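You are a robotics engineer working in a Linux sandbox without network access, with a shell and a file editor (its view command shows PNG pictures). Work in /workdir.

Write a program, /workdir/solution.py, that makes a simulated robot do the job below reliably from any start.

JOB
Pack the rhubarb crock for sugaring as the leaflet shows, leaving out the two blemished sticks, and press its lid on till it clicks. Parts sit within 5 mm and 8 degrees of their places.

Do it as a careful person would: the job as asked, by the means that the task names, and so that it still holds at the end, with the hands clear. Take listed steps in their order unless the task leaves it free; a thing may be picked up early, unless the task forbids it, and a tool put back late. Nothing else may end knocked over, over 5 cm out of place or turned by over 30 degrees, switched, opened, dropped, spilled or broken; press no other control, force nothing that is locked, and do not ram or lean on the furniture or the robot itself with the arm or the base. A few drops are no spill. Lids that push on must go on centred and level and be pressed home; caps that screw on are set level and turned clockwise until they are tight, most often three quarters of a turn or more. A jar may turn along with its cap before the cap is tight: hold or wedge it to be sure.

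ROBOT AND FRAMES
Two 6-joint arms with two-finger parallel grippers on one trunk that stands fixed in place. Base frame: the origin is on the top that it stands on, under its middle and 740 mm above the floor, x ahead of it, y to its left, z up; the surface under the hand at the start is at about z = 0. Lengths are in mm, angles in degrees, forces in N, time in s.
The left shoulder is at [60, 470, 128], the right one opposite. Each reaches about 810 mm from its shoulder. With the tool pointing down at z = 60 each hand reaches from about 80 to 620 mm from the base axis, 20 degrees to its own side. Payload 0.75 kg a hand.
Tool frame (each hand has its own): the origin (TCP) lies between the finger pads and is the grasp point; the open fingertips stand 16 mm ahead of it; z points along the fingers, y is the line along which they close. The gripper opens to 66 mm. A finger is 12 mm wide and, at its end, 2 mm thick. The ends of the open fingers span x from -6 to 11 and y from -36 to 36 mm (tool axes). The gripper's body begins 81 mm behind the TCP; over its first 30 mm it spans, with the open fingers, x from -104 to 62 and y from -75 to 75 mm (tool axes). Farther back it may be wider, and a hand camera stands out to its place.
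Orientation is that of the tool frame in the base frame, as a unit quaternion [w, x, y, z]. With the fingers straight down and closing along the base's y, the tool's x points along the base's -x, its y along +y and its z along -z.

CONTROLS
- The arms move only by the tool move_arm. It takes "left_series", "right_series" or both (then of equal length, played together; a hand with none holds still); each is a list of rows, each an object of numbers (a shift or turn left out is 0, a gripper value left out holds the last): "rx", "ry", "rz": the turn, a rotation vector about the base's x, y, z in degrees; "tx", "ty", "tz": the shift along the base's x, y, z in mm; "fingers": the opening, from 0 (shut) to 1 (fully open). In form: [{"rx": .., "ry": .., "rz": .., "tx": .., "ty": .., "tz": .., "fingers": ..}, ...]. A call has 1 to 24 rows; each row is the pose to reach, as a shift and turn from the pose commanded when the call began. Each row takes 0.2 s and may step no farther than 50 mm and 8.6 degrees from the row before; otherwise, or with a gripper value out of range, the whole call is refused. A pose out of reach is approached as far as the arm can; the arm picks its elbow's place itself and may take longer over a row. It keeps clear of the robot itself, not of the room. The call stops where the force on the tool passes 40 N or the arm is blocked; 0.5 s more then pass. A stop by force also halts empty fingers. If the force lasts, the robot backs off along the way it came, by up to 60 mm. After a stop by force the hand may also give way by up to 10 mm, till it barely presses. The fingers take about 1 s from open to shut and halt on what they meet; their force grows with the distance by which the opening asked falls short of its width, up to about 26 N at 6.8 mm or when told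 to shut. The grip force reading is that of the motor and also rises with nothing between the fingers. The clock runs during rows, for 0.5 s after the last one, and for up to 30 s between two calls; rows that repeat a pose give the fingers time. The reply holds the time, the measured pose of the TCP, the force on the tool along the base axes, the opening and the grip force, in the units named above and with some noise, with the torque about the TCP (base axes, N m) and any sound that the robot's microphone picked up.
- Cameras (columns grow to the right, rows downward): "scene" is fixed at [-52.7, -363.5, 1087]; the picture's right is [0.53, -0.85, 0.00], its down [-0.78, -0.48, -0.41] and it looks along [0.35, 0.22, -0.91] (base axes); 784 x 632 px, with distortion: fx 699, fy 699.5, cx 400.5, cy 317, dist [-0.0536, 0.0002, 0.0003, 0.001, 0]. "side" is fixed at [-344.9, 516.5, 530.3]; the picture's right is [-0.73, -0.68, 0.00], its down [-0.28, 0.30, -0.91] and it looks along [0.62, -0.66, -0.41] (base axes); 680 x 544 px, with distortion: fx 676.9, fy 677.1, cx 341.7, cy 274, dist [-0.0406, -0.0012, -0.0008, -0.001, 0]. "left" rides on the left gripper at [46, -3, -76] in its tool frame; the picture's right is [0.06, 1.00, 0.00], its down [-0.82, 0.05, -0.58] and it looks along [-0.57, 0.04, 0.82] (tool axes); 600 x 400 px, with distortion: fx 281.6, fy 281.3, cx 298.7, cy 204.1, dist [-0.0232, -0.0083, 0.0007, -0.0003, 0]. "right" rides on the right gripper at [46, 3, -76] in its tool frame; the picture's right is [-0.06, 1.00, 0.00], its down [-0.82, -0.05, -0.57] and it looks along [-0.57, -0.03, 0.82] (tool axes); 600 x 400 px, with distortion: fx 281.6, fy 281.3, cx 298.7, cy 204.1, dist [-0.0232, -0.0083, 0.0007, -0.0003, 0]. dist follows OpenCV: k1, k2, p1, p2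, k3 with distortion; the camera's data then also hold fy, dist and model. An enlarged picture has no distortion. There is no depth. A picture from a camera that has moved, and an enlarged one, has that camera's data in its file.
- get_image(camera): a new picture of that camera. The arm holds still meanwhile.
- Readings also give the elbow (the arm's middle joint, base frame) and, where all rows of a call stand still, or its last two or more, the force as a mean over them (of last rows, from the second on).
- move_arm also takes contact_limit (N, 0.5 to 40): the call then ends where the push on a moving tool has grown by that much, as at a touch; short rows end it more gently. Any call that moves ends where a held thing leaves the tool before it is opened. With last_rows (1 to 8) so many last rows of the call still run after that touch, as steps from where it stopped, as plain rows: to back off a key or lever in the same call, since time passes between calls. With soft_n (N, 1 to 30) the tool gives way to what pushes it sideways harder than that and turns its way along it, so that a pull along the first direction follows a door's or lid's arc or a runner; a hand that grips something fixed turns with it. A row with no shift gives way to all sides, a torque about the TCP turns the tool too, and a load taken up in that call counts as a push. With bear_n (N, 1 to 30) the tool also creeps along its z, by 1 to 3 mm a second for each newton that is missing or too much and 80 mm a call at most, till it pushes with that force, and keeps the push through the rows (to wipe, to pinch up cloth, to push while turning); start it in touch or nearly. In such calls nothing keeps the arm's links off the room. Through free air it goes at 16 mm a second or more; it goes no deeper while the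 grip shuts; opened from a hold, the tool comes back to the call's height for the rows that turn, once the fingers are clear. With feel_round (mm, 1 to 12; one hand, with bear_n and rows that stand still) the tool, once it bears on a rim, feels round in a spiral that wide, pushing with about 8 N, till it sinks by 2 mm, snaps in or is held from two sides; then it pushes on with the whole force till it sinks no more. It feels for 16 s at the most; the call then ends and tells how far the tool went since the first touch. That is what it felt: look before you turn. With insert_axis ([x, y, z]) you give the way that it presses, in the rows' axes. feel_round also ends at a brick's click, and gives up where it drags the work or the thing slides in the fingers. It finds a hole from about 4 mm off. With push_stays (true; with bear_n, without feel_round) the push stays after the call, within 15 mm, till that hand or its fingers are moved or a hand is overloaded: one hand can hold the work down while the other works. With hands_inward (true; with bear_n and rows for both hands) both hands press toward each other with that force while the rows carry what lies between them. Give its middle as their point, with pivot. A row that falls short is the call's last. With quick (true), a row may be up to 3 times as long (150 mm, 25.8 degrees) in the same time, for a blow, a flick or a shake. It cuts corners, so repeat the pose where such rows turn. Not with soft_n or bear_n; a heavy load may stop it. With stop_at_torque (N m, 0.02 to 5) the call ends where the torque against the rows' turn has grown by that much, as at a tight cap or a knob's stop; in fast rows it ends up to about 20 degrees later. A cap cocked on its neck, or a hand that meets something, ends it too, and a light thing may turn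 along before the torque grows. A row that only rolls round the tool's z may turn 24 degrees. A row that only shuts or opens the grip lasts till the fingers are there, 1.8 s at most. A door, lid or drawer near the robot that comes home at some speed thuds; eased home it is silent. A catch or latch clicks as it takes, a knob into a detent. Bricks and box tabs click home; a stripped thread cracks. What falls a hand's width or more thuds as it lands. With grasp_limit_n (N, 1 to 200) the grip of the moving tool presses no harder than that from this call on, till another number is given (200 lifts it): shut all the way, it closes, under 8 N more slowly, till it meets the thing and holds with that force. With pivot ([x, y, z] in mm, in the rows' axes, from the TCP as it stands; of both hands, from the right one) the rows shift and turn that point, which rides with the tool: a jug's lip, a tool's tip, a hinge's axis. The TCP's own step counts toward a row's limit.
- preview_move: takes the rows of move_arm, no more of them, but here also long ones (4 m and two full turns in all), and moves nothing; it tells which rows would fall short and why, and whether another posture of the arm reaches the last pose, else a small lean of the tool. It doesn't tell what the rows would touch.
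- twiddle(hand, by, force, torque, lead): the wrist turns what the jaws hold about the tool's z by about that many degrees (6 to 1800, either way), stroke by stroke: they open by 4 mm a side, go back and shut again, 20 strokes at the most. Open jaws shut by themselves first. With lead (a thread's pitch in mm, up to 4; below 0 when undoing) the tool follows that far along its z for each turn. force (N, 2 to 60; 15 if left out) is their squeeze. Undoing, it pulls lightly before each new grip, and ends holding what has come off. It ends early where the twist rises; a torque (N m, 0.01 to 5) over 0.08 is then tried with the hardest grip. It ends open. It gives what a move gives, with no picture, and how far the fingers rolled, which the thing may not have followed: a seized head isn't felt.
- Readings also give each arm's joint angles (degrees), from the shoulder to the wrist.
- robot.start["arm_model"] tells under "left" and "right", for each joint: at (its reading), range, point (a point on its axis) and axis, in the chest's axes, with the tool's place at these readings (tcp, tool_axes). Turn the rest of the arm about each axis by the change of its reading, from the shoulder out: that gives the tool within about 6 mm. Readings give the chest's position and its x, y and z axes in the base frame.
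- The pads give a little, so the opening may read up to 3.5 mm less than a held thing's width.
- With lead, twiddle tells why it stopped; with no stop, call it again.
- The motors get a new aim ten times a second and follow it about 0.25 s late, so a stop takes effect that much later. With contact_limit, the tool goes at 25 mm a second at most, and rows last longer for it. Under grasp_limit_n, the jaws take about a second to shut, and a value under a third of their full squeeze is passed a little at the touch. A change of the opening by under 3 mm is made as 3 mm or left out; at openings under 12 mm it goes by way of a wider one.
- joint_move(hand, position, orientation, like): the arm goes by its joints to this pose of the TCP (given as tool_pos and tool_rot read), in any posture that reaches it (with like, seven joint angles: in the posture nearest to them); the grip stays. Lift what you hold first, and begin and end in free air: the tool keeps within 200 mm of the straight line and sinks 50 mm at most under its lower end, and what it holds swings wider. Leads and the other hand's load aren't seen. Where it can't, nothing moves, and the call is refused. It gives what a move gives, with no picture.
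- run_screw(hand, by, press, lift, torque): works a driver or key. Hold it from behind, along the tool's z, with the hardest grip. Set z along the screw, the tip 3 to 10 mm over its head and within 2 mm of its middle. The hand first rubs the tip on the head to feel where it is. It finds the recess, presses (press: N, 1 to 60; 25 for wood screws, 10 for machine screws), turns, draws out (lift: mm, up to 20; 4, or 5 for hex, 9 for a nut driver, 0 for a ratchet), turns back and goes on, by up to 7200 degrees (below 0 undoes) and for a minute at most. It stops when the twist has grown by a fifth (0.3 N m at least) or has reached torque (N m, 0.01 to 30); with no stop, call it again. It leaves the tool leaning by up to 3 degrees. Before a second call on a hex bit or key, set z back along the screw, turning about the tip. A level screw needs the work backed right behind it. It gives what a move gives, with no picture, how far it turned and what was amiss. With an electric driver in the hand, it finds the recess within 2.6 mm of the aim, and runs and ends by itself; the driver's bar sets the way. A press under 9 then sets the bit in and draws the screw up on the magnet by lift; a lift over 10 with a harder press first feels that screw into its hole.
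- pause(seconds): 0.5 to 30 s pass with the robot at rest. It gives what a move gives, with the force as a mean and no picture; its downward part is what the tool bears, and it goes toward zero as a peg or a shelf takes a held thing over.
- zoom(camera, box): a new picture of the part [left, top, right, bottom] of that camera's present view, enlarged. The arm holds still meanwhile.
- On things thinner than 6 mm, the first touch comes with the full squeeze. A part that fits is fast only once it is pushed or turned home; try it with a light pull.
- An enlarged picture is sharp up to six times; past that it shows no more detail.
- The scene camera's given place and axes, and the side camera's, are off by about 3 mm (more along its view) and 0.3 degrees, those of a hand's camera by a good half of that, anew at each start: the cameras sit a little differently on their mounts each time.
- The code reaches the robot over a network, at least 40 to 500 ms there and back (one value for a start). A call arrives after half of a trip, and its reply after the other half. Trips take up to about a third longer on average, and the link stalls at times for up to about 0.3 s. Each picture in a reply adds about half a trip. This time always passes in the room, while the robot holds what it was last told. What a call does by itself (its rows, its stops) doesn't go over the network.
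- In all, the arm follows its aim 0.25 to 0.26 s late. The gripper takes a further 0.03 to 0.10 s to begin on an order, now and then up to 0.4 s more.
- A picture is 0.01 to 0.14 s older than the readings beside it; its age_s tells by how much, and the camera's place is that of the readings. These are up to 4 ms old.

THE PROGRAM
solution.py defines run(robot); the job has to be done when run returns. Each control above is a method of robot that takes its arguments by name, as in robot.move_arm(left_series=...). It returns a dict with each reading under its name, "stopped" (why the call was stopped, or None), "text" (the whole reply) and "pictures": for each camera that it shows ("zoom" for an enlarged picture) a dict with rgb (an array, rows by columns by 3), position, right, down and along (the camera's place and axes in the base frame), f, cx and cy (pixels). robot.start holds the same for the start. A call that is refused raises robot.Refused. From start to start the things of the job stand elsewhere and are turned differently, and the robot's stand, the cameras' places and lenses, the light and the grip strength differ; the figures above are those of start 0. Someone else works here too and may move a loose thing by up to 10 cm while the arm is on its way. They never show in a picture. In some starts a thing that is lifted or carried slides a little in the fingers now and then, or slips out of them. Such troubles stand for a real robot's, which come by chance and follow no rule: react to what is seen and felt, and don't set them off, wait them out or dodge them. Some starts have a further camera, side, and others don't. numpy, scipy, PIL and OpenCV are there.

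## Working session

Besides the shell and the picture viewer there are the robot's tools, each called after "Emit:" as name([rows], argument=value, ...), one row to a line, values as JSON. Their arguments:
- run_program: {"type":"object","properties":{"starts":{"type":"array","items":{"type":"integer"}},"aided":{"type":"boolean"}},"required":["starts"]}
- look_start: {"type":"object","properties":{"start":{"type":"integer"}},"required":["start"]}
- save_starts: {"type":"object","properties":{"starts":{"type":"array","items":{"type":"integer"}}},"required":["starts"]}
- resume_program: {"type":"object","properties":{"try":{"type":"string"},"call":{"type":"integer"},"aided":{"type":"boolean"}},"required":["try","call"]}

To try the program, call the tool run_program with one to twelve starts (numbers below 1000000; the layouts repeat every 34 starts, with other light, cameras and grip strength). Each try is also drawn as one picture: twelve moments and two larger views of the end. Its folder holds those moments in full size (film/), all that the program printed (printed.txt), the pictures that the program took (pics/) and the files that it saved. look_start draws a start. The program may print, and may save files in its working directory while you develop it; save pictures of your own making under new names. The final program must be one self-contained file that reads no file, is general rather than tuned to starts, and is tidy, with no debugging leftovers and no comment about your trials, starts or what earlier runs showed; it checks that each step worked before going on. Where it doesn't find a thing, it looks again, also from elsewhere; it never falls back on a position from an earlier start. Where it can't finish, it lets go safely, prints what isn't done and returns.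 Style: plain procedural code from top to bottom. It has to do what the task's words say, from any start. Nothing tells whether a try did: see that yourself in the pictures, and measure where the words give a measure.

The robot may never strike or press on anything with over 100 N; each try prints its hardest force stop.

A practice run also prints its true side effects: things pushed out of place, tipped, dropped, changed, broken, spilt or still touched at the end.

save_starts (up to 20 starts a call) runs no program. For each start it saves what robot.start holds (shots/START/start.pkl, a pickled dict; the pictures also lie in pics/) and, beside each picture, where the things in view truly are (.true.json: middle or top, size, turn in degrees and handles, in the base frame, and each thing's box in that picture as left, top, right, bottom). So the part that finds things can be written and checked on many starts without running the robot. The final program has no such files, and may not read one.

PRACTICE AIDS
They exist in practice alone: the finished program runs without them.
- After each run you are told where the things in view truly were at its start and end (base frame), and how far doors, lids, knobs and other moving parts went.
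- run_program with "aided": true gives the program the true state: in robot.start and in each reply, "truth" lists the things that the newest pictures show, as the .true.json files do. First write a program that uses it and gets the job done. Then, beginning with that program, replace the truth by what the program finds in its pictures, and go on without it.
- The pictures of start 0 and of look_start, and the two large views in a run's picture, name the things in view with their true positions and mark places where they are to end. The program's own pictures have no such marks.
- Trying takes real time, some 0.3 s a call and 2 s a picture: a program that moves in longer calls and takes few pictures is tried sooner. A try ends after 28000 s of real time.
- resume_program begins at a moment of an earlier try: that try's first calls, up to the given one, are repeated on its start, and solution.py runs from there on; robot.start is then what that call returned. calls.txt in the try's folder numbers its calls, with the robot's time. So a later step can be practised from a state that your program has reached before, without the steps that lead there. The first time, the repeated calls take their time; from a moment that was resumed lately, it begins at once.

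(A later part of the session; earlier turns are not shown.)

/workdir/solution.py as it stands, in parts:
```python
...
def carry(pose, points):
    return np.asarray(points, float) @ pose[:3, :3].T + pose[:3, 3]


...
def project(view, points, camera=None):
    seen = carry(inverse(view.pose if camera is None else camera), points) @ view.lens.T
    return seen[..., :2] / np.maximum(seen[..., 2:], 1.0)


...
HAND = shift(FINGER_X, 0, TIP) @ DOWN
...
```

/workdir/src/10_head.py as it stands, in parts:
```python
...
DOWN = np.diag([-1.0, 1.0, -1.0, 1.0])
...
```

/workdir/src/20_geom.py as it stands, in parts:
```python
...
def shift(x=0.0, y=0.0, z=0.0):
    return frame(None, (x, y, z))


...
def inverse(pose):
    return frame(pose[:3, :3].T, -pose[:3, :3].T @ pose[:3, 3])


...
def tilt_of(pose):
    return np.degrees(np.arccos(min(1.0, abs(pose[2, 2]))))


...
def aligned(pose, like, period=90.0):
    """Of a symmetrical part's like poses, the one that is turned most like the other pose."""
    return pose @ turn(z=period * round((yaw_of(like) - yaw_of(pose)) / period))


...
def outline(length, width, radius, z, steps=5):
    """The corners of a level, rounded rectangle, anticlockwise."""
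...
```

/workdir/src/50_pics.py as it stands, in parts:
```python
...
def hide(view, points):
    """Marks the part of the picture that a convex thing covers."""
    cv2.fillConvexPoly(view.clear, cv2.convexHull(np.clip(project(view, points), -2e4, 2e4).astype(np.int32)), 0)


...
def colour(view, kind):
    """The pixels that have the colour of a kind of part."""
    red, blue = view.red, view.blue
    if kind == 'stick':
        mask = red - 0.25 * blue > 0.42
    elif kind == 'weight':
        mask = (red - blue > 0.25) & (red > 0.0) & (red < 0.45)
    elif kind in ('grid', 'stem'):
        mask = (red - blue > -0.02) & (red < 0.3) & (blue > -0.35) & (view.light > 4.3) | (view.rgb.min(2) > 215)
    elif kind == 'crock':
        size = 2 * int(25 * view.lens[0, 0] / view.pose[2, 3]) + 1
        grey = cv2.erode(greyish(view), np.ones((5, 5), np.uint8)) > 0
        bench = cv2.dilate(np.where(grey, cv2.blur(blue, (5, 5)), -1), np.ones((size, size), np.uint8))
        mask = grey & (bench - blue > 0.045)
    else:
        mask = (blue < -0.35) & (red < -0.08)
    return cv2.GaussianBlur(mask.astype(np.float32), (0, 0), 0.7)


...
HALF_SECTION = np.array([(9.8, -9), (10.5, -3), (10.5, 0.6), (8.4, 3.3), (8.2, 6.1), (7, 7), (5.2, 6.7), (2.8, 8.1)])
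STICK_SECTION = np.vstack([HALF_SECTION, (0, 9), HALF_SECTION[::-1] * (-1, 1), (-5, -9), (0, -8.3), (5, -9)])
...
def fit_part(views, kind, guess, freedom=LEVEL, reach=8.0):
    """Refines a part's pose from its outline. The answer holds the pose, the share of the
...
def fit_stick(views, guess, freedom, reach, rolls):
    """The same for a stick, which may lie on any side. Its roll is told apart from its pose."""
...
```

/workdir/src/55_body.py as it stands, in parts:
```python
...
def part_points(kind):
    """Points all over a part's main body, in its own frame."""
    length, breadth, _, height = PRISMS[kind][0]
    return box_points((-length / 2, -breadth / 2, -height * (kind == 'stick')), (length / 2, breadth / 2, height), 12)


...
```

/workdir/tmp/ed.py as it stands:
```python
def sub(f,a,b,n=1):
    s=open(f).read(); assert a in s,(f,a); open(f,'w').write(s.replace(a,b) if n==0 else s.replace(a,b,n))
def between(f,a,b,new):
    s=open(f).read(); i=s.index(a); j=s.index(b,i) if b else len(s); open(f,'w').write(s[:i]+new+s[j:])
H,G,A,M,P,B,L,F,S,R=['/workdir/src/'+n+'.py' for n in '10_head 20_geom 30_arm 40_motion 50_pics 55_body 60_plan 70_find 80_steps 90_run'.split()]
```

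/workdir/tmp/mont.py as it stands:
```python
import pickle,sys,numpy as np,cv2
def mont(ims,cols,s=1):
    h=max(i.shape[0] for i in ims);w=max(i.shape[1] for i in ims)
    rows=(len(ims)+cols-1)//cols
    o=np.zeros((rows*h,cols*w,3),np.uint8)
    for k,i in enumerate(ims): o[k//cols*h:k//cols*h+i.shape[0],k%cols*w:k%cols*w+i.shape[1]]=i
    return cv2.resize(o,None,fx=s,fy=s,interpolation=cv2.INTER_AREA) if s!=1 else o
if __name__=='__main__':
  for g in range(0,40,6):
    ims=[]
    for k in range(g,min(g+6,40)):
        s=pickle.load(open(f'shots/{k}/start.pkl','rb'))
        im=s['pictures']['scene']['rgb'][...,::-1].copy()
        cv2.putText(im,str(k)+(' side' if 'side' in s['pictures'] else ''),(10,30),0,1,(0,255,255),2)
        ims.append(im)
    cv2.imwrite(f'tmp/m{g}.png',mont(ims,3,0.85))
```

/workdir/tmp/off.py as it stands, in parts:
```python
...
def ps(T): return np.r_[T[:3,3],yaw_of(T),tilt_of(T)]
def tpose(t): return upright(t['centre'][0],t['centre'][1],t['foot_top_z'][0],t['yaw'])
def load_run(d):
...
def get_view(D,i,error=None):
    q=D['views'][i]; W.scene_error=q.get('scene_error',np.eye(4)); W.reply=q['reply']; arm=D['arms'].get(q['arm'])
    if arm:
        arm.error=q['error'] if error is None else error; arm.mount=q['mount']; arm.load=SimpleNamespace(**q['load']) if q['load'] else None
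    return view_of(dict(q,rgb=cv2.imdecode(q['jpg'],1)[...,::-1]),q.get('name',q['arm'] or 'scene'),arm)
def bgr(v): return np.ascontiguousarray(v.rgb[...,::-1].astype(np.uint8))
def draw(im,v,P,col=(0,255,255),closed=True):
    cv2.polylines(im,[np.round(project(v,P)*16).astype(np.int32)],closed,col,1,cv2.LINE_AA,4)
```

View /workdir/tmp/a.png

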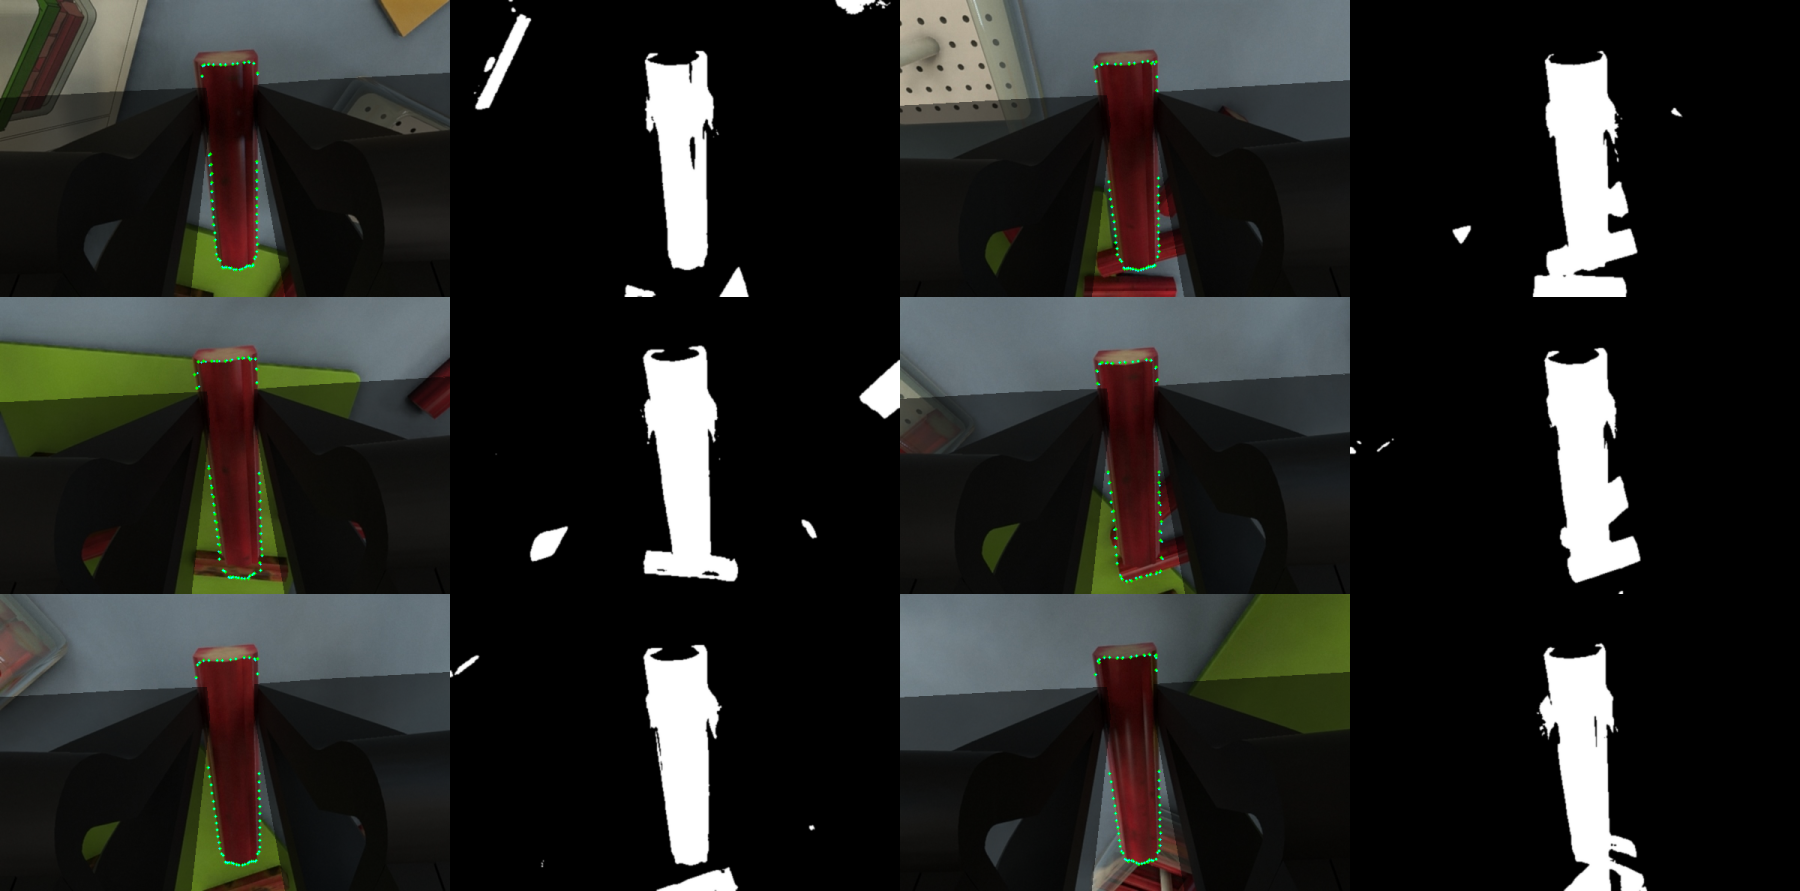

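```bash
cd /workdir/tmp && ls ../runs/010_start2 | head; grep -n -A4 "if kind == 'stick':" ../runs/010_start2/solution.py | head -30; cat > t13.py <<'E'
from off import *
ims=[]
for d in sorted(glob.glob('/workdir/runs/012_*')):
    D=load_run(d)
    idx=[i for i,q in enumerate(D['views']) if 'check_load' in q['where'] and q['load']['kind']=='stick' and q['arm']=='right']
    v=get_view(D,idx[0]); P=v.tool@v.arm.load.held
    e=np.sign((HAND@v.arm.load.held)[0,0])
    c=project(v,carry(P,(-e*48.5,0,0))).astype(int)
    x0,y0=c[0]-75,max(c[1]-50,0)
    crop=lambda a: cv2.resize(a[y0:y0+100,x0:x0+150],None,fx=2,fy=2,interpolation=cv2.INTER_NEAREST)
    g=lambda a,lo,hi: cv2.applyColorMap(np.clip((a-lo)/(hi-lo)*255,0,255).astype(np.uint8),cv2.COLORMAP_JET)
    ims+=[crop(cv2.convertScaleAbs(bgr(v),alpha=1.5)),crop(g(v.red,-0.2,0.8)),crop(g(v.blue,-0.6,0.4))]
    print(d[-3:],[(round(float(v.red[c[1]+k,c[0]]),2),round(float(v.blue[c[1]+k,c[0]]),2)) for k in (-25,-8,-4,0,4,25)])
cv2.imwrite('a.png',mont(ims,6,1))
E
python3 t13.py
```

```text
calls.txt
dev.txt
film
film.png
log.pkl
pics
printed.txt
solution.py
392:    if kind == 'stick':
393-        mask = red > 0.12
394-    elif kind == 'weight':
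395-        mask = (red - blue > 0.35) & (red > 0.0) & (red < 0.45)
396-    elif kind == 'grid':
136 [(-0.13, 0.08), (0.15, -0.22), (0.31, -0.17), (1.33, 0.07), (1.55, 0.22), (1.57, 0.23)]
137 [(-0.24, -1.05), (0.17, -0.28), (0.18, -0.28), (0.2, -0.24), (0.79, -0.17), (1.21, 0.04)]
138 [(-0.24, -1.09), (0.14, -0.26), (0.23, -0.2), (1.06, 0.0), (1.52, 0.25), (1.49, 0.18)]
139 [(-0.09, 0.07), (0.21, -0.23), (0.45, -0.1), (1.57, 0.29), (1.61, 0.29), (1.72, 0.35)]
141 [(-0.11, 0.08), (0.18, -0.21), (0.32, -0.14), (0.97, -0.04), (1.05, 0.03), (1.27, 0.07)]
142 [(0.08, -0.02), (0.43, -0.09), (1.15, -0.11), (1.21, -0.03), (1.25, -0.08), (1.28, -0.09)]
143 [(-0.11, 0.08), (0.15, -0.24), (0.25, -0.2), (0.84, -0.05), (1.6, 0.19), (1.54, 0.13)]
147 [(-0.03, 0.06), (0.25, -0.14), (1.05, -0.04), (1.16, 0.01), (1.14, -0.07), (1.2, -0.01)]
149 [(-0.11, 0.07), (0.18, -0.19), (0.21, -0.17), (1.08, -0.05), (1.31, 0.08), (1.45, 0.13)]
155 [(-0.1, 0.04), (0.22, -0.24), (0.24, -0.22), (0.26, -0.23), (0.51, -0.12), (1.01, -0.09)]
159 [(-0.22, -1.12), (0.15, -0.5), (0.18, -0.49), (0.49, -0.33), (1.35, 0.1), (1.65, 0.24)]
164 [(0.14, -0.07), (0.33, -0.19), (1.37, -0.04), (1.35, -0.06), (1.34, -0.14), (1.23, -0.18)]
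```

View /workdir/tmp/a.png

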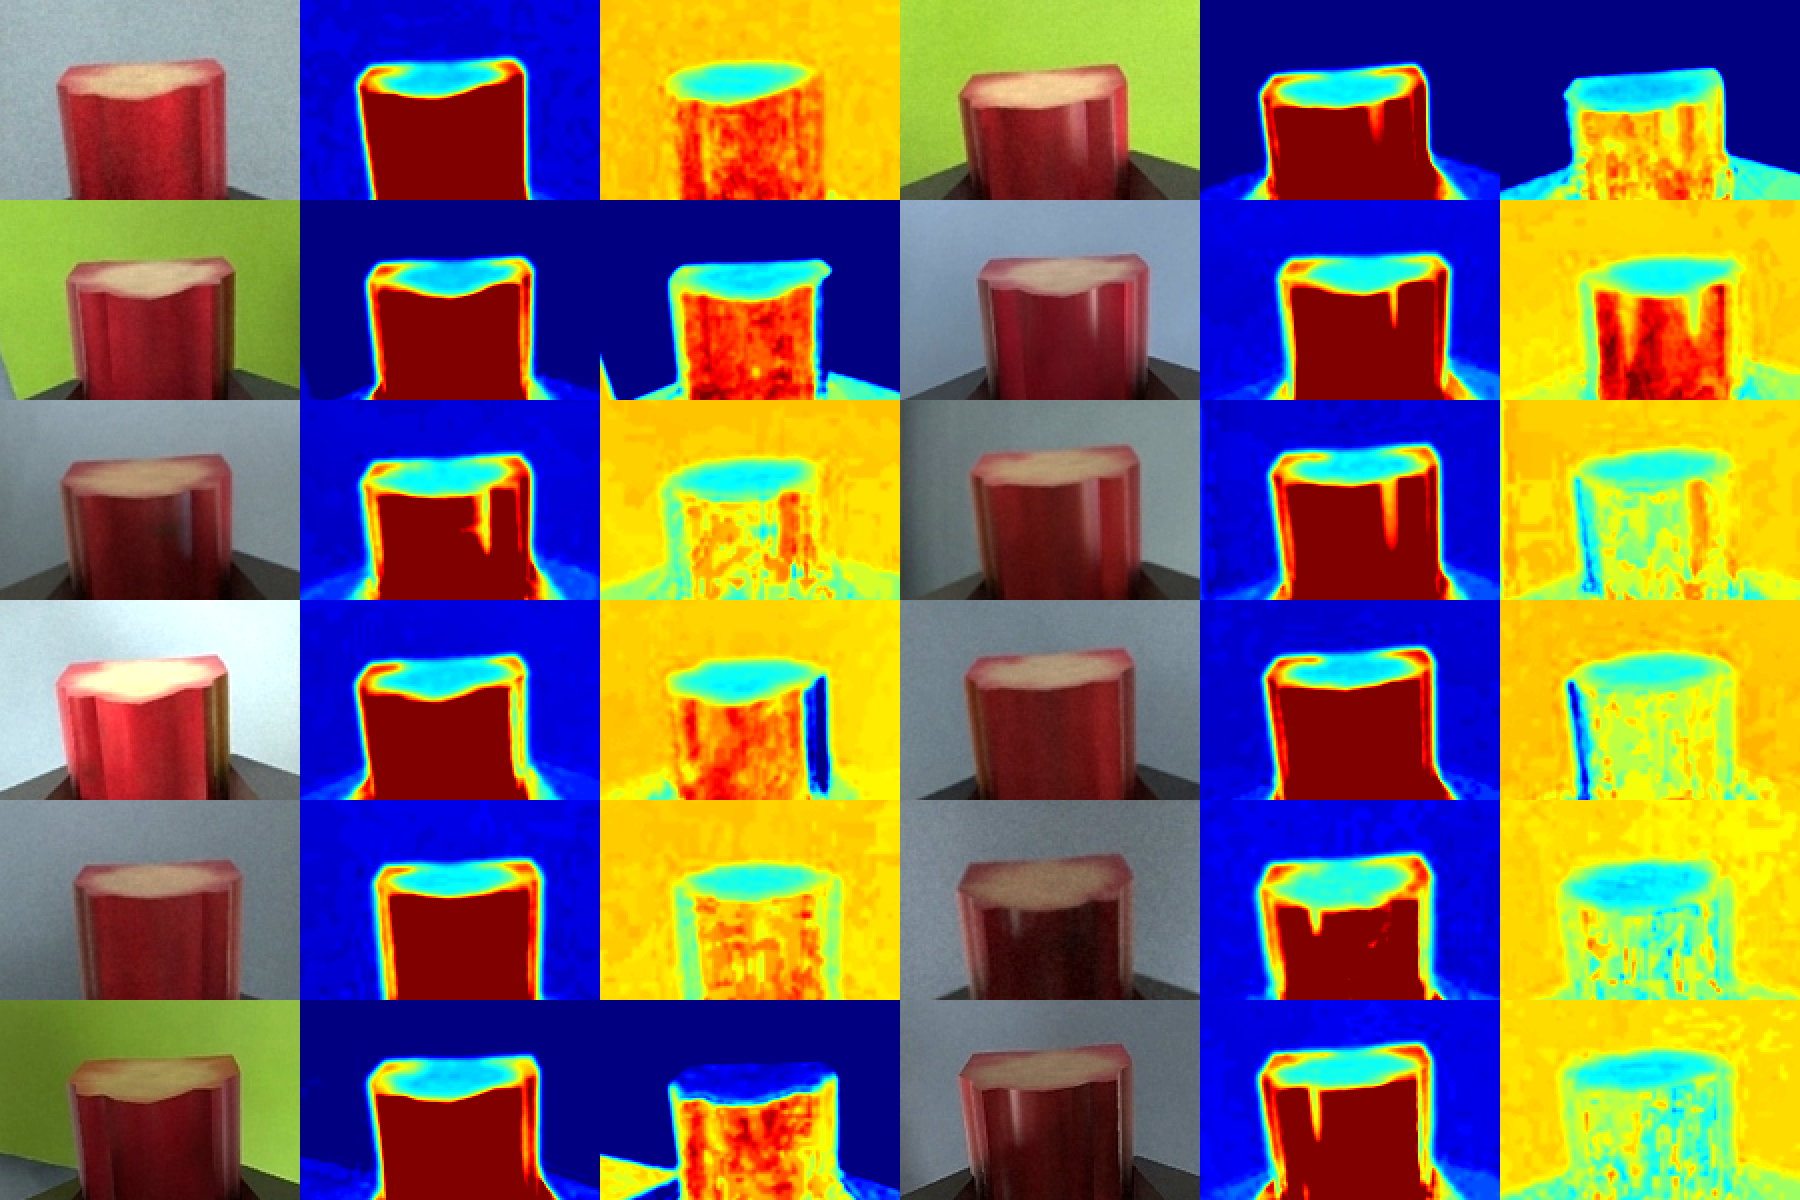

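```bash
cd /workdir/tmp && python3 - <<'E'
exec(open('/workdir/tmp/ed.py').read())
sub(P,"mask = red - 0.25 * blue > 0.42","mask = red > 0.1 if view.arm else red - 0.25 * blue > 0.42")
E
cat > t14.py <<'E'
from off import *
import os
def truth_at(D,call):
    for n,name,k,r in D['log']:
        if n==call: return r.get('truth',[])
rows=[]
for d in sorted(glob.glob('/workdir/runs/'+sys.argv[1]+'*')):
    D=load_run(d); V=D['views']
    for i,q in enumerate(V):
        if q['where'][2]=='lay_stick' and q['where'][1]=='look_at':
            j=max(k for k in range(i) if 'check_load' in V[k]['where'])
            v=get_view(D,j); held0=v.arm.load.held
            f=fit_stick([v],v.tool@held0,np.array([8,1,3,8,4,2]),8,(0,)); held=inverse(v.tool)@f.pose
            top=V[i-1]['crock']; hov=q['crock']
            vh=get_view(D,i); est=vh.tool@held
            T=truth_at(D,q['call']); c=[t for t in T if t['name']=='glass crock']; s=[t for t in T if 'stick' in t['name'] and t['centre'][2]>75]
            if not c or not s: continue
            Fh=lambda C: aligned(C,vh.tool@DOWN)
            tr=carry(inverse(Fh(tpose(c[0]))),s[0]['centre'])
            a=carry(inverse(Fh(top)),est[:3,3]); b=carry(inverse(Fh(hov)),est[:3,3])
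            rows.append(np.r_[a-tr,(b-tr)[:2],tilt_of(est),s[0]['tilt'],f.share,(HAND@held0)[0,3],(HAND@held)[0,3]])
            print(d[-3:],q['call'],rows[-1].round(1))
R=np.array(rows); print(np.median(R,0),R.std(0))
E
python3 t14.py 012
```

```text
136 112 [ 0.4  0.3 -3.   3.1 -1.   6.   2.   0.7 29.3 27.4]
136 162 [ 0.3  0.1 -3.5  3.1 -0.4  4.5  1.   0.7 30.9 31.4]
136 217 [-1.  -0.2 -2.6  2.7 -0.9  6.3  3.   0.9 31.7 29.6]
136 444 [ 0.8  0.4 -2.8  4.1 -0.2  1.5  1.   0.8 31.2 32.3]
136 502 [ 0.3 -0.1 -3.9  2.3 -0.6  8.2  3.   0.8 30.9 28.9]
136 562 [ 1.6  0.7 -2.6  3.1 -0.3  7.9  4.   0.8 30.8 29.3]
136 701 [ 3.3  0.9 -4.5  4.6  0.8  3.1  1.   0.8 31.8 33.7]
136 760 [ 0.6 -0.  -3.5  2.7 -0.8  7.9  2.   0.8 31.3 29.9]
137 135 [ 0.6 -0.1 -3.1  1.9 -0.2  3.1  0.   0.7 31.1 33.1]
137 210 [ 1.5 -0.3 -3.8  3.3 -0.9  7.2  3.   0.8 31.6 31.3]
137 284 [ 1.5 -0.4 -3.4  2.8 -0.5  6.2  2.   0.8 31.3 30.4]
137 339 [ 0.9 -0.9 -3.9  3.4 -0.9  6.3  2.   0.7 31.1 30.4]
137 393 [ 1.3  0.1 -4.4  2.8  0.9  5.9  2.   0.7 31.8 32.5]
137 444 [ 1.4 -0.  -2.7  2.9 -0.9  7.2  4.   0.8 31.  30.4]
137 541 [ 2.8 -0.2 -3.9  4.2  0.4  2.3  1.   0.9 31.4 33. ]
137 648 [ 1.6 -0.1 -3.2  3.3 -0.8  6.8  3.   0.8 31.1 30.7]
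138 72 [ 1.9 -1.1 -3.2  4.2 -0.4  6.6  3.   0.8 32.1 30.4]
138 106 [ 1.1 -0.6 -2.8  3.8 -1.   6.8  3.   0.7 31.2 28.9]
138 174 [ 1.8 -0.7 -2.6  5.4 -3.2  4.6  0.   0.7 32.4 32.9]
138 322 [ 2.5 -0.  -3.8  4.3 -0.2  3.9  1.   0.7 31.2 31.5]
138 391 [ 0.3 -0.5 -1.9  3.1  0.   4.2  0.   0.6 31.5 32.9]
138 595 [ 1.4 -0.1 -3.5  3.8 -0.8  5.7  2.   0.7 31.1 30.5]
138 667 [ 1.5  0.3 -2.9  3.7  0.3  6.6  3.   0.8 31.2 29.2]
138 720 [ 1.   0.1 -3.6  2.6 -0.5  6.4  3.   0.8 31.4 28.9]
139 135 [ 0.4 -1.  -2.   2.  -0.5  6.9  3.   0.9 31.6 29.2]
139 180 [ 0.4 -0.1 -2.3  2.3 -0.2  5.9  3.   0.8 31.1 29. ]
139 262 [-0.2 -0.2 -2.8  2.1  0.2  6.2  2.   0.8 30.2 28. ]
139 334 [ 0.7 -0.6 -2.9  2.4 -0.2  3.8  0.   0.8 32.1 31.8]
139 386 [ 0.3 -0.4 -3.3  2.9 -0.6  6.5  3.   0.9 31.4 29.6]
139 463 [ 1.2 -0.9 -3.3  3.2 -1.   6.3  3.   0.9 31.6 30.1]
139 537 [ 0.6 -1.5 -2.8  2.7 -2.1  6.   2.   0.9 31.9 29.9]
139 593 [ 1.3  0.1 -2.8  3.3 -1.1  6.5  3.   0.9 31.5 29.3]
141 116 [ 0.1 -0.3 -3.7  1.4 -0.2  6.4  3.   0.6 30.7 28.8]
141 186 [ 0.5 -0.8 -3.4  1.8 -0.4  3.7  0.   0.9 31.5 31.2]
141 250 [ 0.1 -0.4 -2.9  1.9  0.2  1.5  1.   0.6 32.1 32.5]
141 275 [-0.2 -0.1 -3.5  2.8  0.3  5.8  2.   0.8 31.6 29.4]
141 389 [ 0.8  1.  -3.8  3.3  1.2  5.5  2.   0.9 31.9 30.5]
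141 449 [ 0.1  0.6 -2.6  2.6  1.   6.3  3.   0.7 31.1 28.9]
141 524 [ 0.1  1.1 -2.5  3.   0.4  7.   3.   0.6 32.1 29.4]
141 628 [ 0.6 -0.  -3.4  3.5  0.8  6.4  2.   0.9 31.6 29.8]
142 78 [ 1.  -0.3 -3.8  5.6 -3.1  6.5  3.   0.8 31.6 28.8]
142 108 [ 1.5 -0.2 -4.1  7.3 -2.7  5.6  2.   0.9 31.9 28.4]
142 229 [ 1.6  0.1 -4.2  4.4 -0.5  6.   3.   0.9 31.9 30.7]
142 309 [ 2.2 -0.7 -4.   7.6 -3.   5.9  3.   0.8 29.3 28.5]
142 378 [ 2.  -0.8 -4.6  7.3  3.8  4.   1.   0.9 31.6 31.3]
142 439 [ 1.5 -0.9 -3.6  9.4 -4.1  5.7  2.   0.9 31.3 30.1]
142 579 [ 1.9  0.1 -3.6  3.6  1.   7.1  4.   0.9 31.3 30.3]
142 659 [ 0.7 -0.4 -3.6  7.7 -4.2  3.4  0.   0.9 32.2 31.9]
143 103 [ 1.8 -0.2 -3.1  3.6  0.6  4.1  1.   0.8 32.2 32.9]
143 136 [ 0.9 -0.3 -3.   3.  -0.2  6.4  3.   0.8 30.9 29.2]
143 205 [ 2.   0.3 -3.2  3.3  0.9  5.9  2.   0.9 31.2 31.4]
143 257 [ 1.4  0.3 -3.5  4.   0.3  3.9  1.   0.9 32.5 32.8]
143 360 [ 2.8 -0.2 -3.6  4.7  0.4  3.7  0.   0.9 32.6 34.2]
143 418 [ 2.4 -0.2 -3.9  3.6 -0.5  3.9  4.   0.9 31.7 31.9]
143 517 [ 1.1 -0.1 -3.1  2.4  0.5  3.2  1.   0.9 31.9 32.6]
143 578 [ 1.4  0.1 -3.6  2.5  0.   3.5  1.   0.9 31.5 32.3]
147 114 [ 0.1  0.3 -3.2  3.2  0.5  6.4  3.   0.9 31.5 28.8]
147 145 [ 0.3 -0.5 -0.1  2.3 -1.4  7.4  1.   0.7 30.4 28.9]
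147 235 [ 0.7  0.3 -3.   4.1  0.3  5.1  2.   0.9 31.7 29.6]
147 288 [ 0.7 -0.6 -2.8  3.1 -1.8  2.3  1.   0.8 31.7 30.9]
147 378 [-0.2  0.  -3.2  2.9  0.6  4.9  1.   0.9 31.3 28.8]
147 452 [ 0.2  0.  -2.5  1.  -0.2  3.7  1.   0.8 31.2 29.3]
147 535 [ 0.1  0.5 -3.   2.9  0.8  4.6  1.   0.9 31.1 29.2]
147 625 [ 1.2 -0.5 -3.2  2.4 -0.3  4.2  1.   0.9 31.4 29.8]
149 128 [ 1.2 -0.4 -3.1  3.8  0.2  5.4  2.   0.9 31.7 29.3]
149 163 [ 0.6 -0.1 -3.6  2.6 -0.   3.9  1.   0.8 30.3 28.7]
149 218 [ 1.9 -0.1 -2.7  6.5 -2.1  4.4  1.   0.8 31.4 29.2]
149 250 [ 0.6 -0.8 -3.3  3.  -0.5  5.9  2.   0.9 30.3 28. ]
149 338 [ 1.2 -0.7 -3.9  3.4 -0.5  4.8  1.   0.8 31.5 30.7]
149 388 [ 1.4 -0.5 -3.6  4.4 -1.3  7.4  4.   0.8 32.2 30.2]
155 123 [-0.1 -1.7 -4.1  3.2 -3.1  5.8  2.   0.8 32.  30.5]
155 156 [ 0.3 -1.2 -3.9  2.4 -1.1  6.1  2.   0.9 30.  28.5]
155 206 [ 0.2 -0.2 -4.1  4.1 -4.4  6.7  3.   0.7 31.2 30.3]
159 86 [ 2.   0.4 -3.2  4.1  0.6  4.2  1.   0.9 32.1 32.6]
159 211 [ 1.5  0.1 -2.8  3.3  0.1  4.3  1.   0.9 31.6 31.3]
159 253 [ 1.  -0.7 -3.6  3.5 -0.4  6.3  2.   0.9 31.1 29.6]
159 308 [ 1.9 -1.2 -3.2  4.1 -1.4  4.1  1.   0.9 31.1 31.4]
159 432 [ 2.  -0.8 -3.4  3.8 -0.1  3.3  3.   0.9 31.7 31.7]
159 491 [ 1.8 -0.2 -3.3  3.9 -0.7  5.6  2.   0.8 31.6 30.4]
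159 566 [ 1.4  0.8 -2.9  4.   1.2  5.8  2.   0.9 30.9 29.1]
164 118 [ 0.9  0.4 -2.1  3.7 -2.3  5.6  3.   0.7 31.2 29.6]
164 179 [ 1.6  0.2 -3.4  4.2 -0.4  5.5  2.   0.9 30.5 28.5]
164 231 [-0.1 -0.3 -2.8  2.7 -4.3  6.3  2.   0.8 32.4 29.6]
164 268 [ 0.4 -0.2 -3.2  2.4 -1.   5.1  1.   0.9 31.2 31.4]
164 295 [ 0.5 -0.9 -3.6  2.8 -0.5  3.7  0.   0.9 32.4 31.8]
164 404 [ 1.4 -0.4 -3.9  4.  -0.2  4.2  1.   0.9 31.1 31.1]
164 484 [ 2.2 -0.4 -3.2  4.4 -0.3  4.1  1.   0.8 32.7 33.4]
164 547 [ 1.8  0.1 -3.3  4.4 -0.2  4.6  1.   0.8 31.8 31.9]
[ 1.04 -0.16 -3.26  3.27 -0.4   5.7   2.    0.85 31.45 30.3 ] [0.8  0.53 0.64 1.39 1.33 1.46 1.08 0.08 0.63 1.52]
```

```bash
cd /workdir/tmp && cat > t15.py <<'E'
from off import *
ims=[]
for d,c in (('139',135),('143',360),('164',295)):
    D=load_run('/workdir/runs/012_start'+d); V=D['views']; i=D['idx'][c]
    j=max(k for k in range(i) if 'check_load' in V[k]['where'])
    v=get_view(D,j); held0=v.arm.load.held
    f=fit_stick([v],v.tool@held0,np.array([8,1,3,8,4,2]),8,(0,))
    print(ps(HAND@held0),ps(HAND@inverse(v.tool)@f.pose),v.lens[0,0],v.arm.error[16:], [t for n,_,_,r in D['log'] if n==V[j]['call'] for t in r['truth'] if 'stick' in t['name'] and t['centre'][2]>50], ps(f.pose))
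    im=cv2.resize(cv2.convertScaleAbs(bgr(v),alpha=1.5),None,fx=2,fy=2)[:,400:800].copy()
    for P,col in ((f.pose,(0,255,0)),(v.tool@held0,(255,255,0))):
        for e in (-1,1):
            pts=project(v,carry(P,np.c_[np.full(len(STICK_SECTION),e*48.5),STICK_SECTION]))*2+0.5-(400,0)
            cv2.polylines(im,[np.round(pts*16).astype(np.int32)],True,col,1,cv2.LINE_AA,4)
    ims.append(im)
cv2.imwrite('a.png',mont(ims,3,1.2))
E
python3 t15.py
```

```text
[31.6   0.    5.98  0.    0.4 ] [29.15  0.77  4.47 -0.33  6.25] 361.8 [-0.45 -1.06  1.08 -0.29 -0.68  0.25  0.05 -0.1   0.  ] [{'name': 'sound rhubarb stick', 'centre': [182.0, -105.0, 92.0], 'size': [97.0, 21.0, 18.0], 'yaw': -121.0, 'tilt': 0, 'foot_top_z': [83.0, 101.0]}] [ 185.59 -103.71   88.99   59.21    3.65]
[32.63  0.    6.98  0.    0.11] [34.18 -0.98  3.39  0.48  4.06] 365.5 [-0.59  0.78  1.37 -0.38  0.5   0.32  0.05 -0.05 -0.  ] [{'name': 'sound rhubarb stick', 'centre': [247.0, -19.0, 98.0], 'size': [97.0, 21.0, 18.0], 'yaw': 0.0, 'tilt': 1, 'foot_top_z': [89.0, 108.0]}] [240.86 -14.46  93.04   0.49   3.78]
[32.4   0.    5.97  0.    0.51] [31.76 -0.84  2.96 -0.27  3.12] 367.4 [ 0.17 -0.12  0.67  0.11 -0.08  0.15  0.   -0.2   0.  ] [{'name': 'sound rhubarb stick', 'centre': [294.0, 56.0, 99.0], 'size': [97.0, 21.0, 18.0], 'yaw': -151.0, 'tilt': 0, 'foot_top_z': [90.0, 108.0]}] [299.8   57.01  95.13  29.44   3.69]
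```

View /workdir/tmp/a.png

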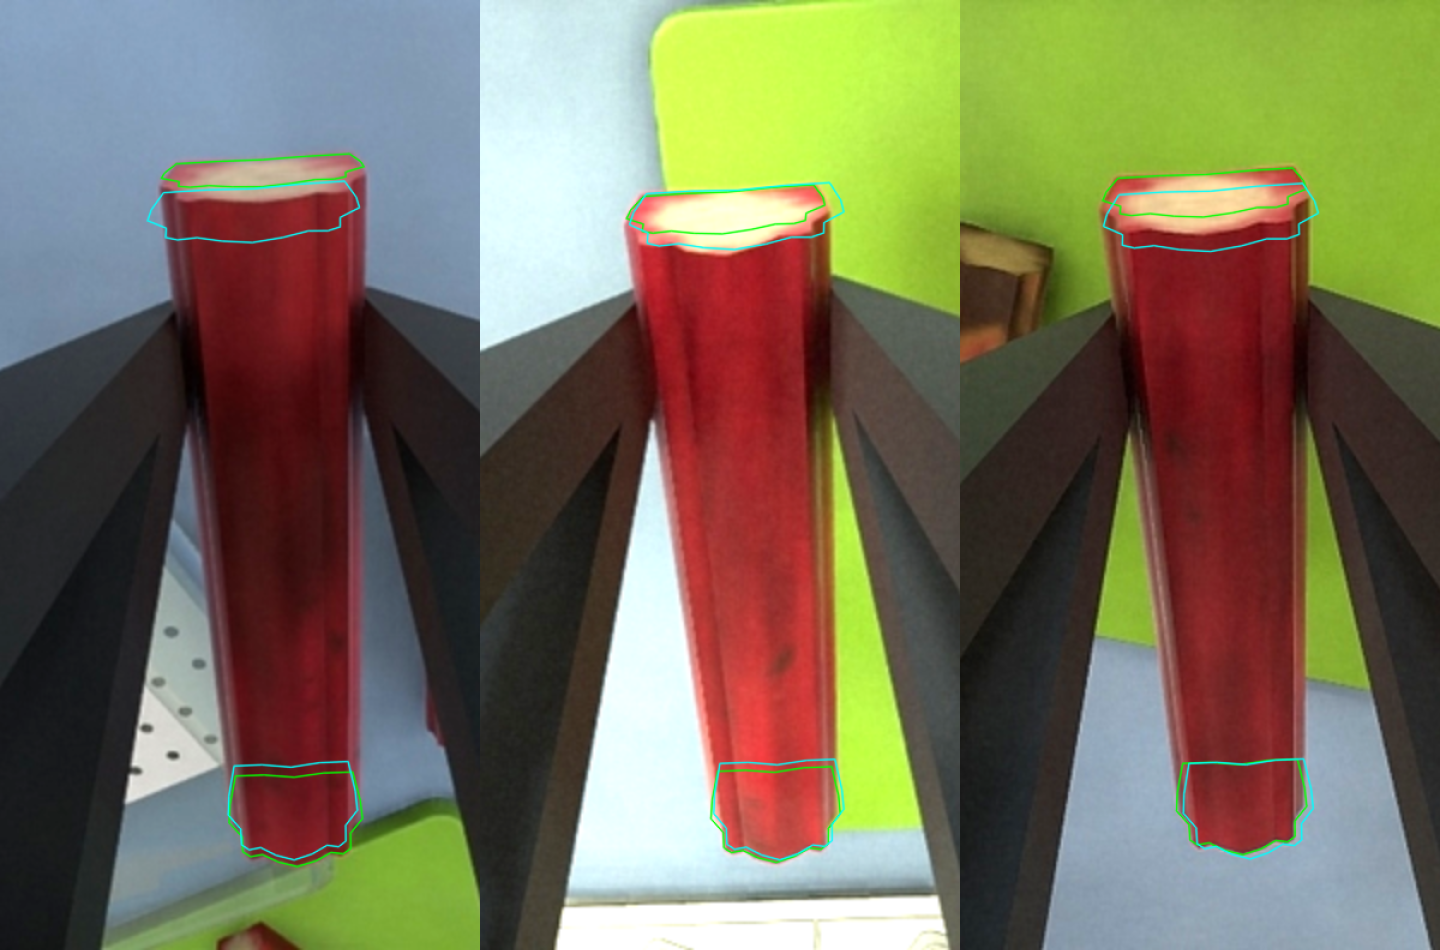

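```bash
cd /workdir/tmp && cat > t16.py <<'E'
from off import *
import off
def truth_at(D,call):
    for n,name,k,r in D['log']:
        if n==call: return r.get('truth',[])
S=[]
for d in sorted(glob.glob('/workdir/runs/012*')):
    D=load_run(d); V=D['views']
    for i,q in enumerate(V):
        if q['where'][2]=='lay_stick' and q['where'][1]=='look_at':
            j=max(k for k in range(i) if 'check_load' in V[k]['where'])
            v=get_view(D,j); held0=v.arm.load.held
            T=truth_at(D,q['call']); c=[t for t in T if t['name']=='glass crock']; s=[t for t in T if 'stick' in t['name'] and t['centre'][2]>75]
            if not c or not s: continue
            tool=get_view(D,i).tool
            S.append((v,held0,tool,aligned(V[i-1]['crock'],tool@DOWN),carry(inverse(aligned(tpose(c[0]),tool@DOWN)),s[0]['centre']),s[0]['tilt']))
base=STICK_SECTION.copy()
for sy,sz in ((1,1),(.96,1),(.93,1),(.90,1),(.93,.95)):
    off.STICK_SECTION=base*(sy,sz); R=[]
    for v,held0,tool,C,tr,tilt in S:
        f=fit_stick([v],v.tool@held0,np.array([8,1,3,8,4,2]),8,(0,)); est=tool@inverse(v.tool)@f.pose
        R.append(np.r_[carry(inverse(C),est[:3,3])-tr,tilt_of(est)-tilt,f.share,(HAND@inverse(tool)@est)[[0,2],3]-(HAND@held0)[[0,2],3]])
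    R=np.array(R); print(sy,sz,np.median(R,0),R.std(0))
E
python3 t16.py
```

```text
1 1 [ 1.04 -0.16 -3.26  3.5   0.85 -1.31 -2.33] [0.8  0.53 0.64 0.99 0.08 1.24 0.77]
0.96 1 [ 0.26 -0.06 -0.64  0.8   0.88 -2.01  0.23] [0.77 0.55 0.58 0.97 0.09 1.15 0.75]
0.93 1 [-0.45  0.03  1.56 -0.67  0.87 -2.69  2.41] [0.78 0.56 0.66 1.31 0.09 1.08 0.8 ]
0.9 1 [-1.22  0.13  3.83 -0.28  0.83 -3.44  4.81] [0.82 0.57 0.79 2.14 0.09 1.02 0.93]
0.93 0.95 [-0.55  0.04  1.6  -0.55  0.87 -2.82  2.47] [0.79 0.56 0.71 1.17 0.1  1.09 0.86]
```

```bash
cd /workdir/tmp && python3 - <<'E'
exec(open('/workdir/tmp/ed.py').read())
between(P,"HALF_SECTION =","HOLES =","""HALF_SECTION = np.array([(9.3, -9), (10, -3), (10, 0.6), (8, 3.3), (7.8, 6.1), (6.7, 7), (5, 6.7), (2.7, 8.1)])
STICK_SECTION = np.vstack([HALF_SECTION, (0, 9), HALF_SECTION[::-1] * (-1, 1), (-5, -9), (0, -8.3), (5, -9)])
""")
E
cat > t17.py <<'E'
from off import *
ims=[]
for d,c in (('139',135),('142',439),('164',231),('143',578),('155',206),('141',449)):
    D=load_run('/workdir/runs/012_start'+d); V=D['views']; i=D['idx'][c]-1
    v=get_view(D,i); C=V[i]['crock']; arm=v.arm
    hide(v, carry(v.tool @ arm.load.held, part_points(arm.load.kind) * 1.04))
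    f=fit_part([v],'crock',shift(z=-C[2,3])@C,np.array([30,30,.1,0,0,15]),10)
    im=cv2.convertScaleAbs(bgr(v),alpha=1.4)
    draw(im,v,carry(C,outline(113,113,9,56)),(0,255,255)); draw(im,v,carry(C,outline(113,113,9,0)),(255,0,255))
    for p in f.sightings[0].pixels: cv2.circle(im,tuple(int(x) for x in p),2,(0,0,255),-1)
    ims.append(im)
cv2.imwrite('a.png',mont(ims,3,1))
E
python3 t17.py
```

```text
(no output)
```

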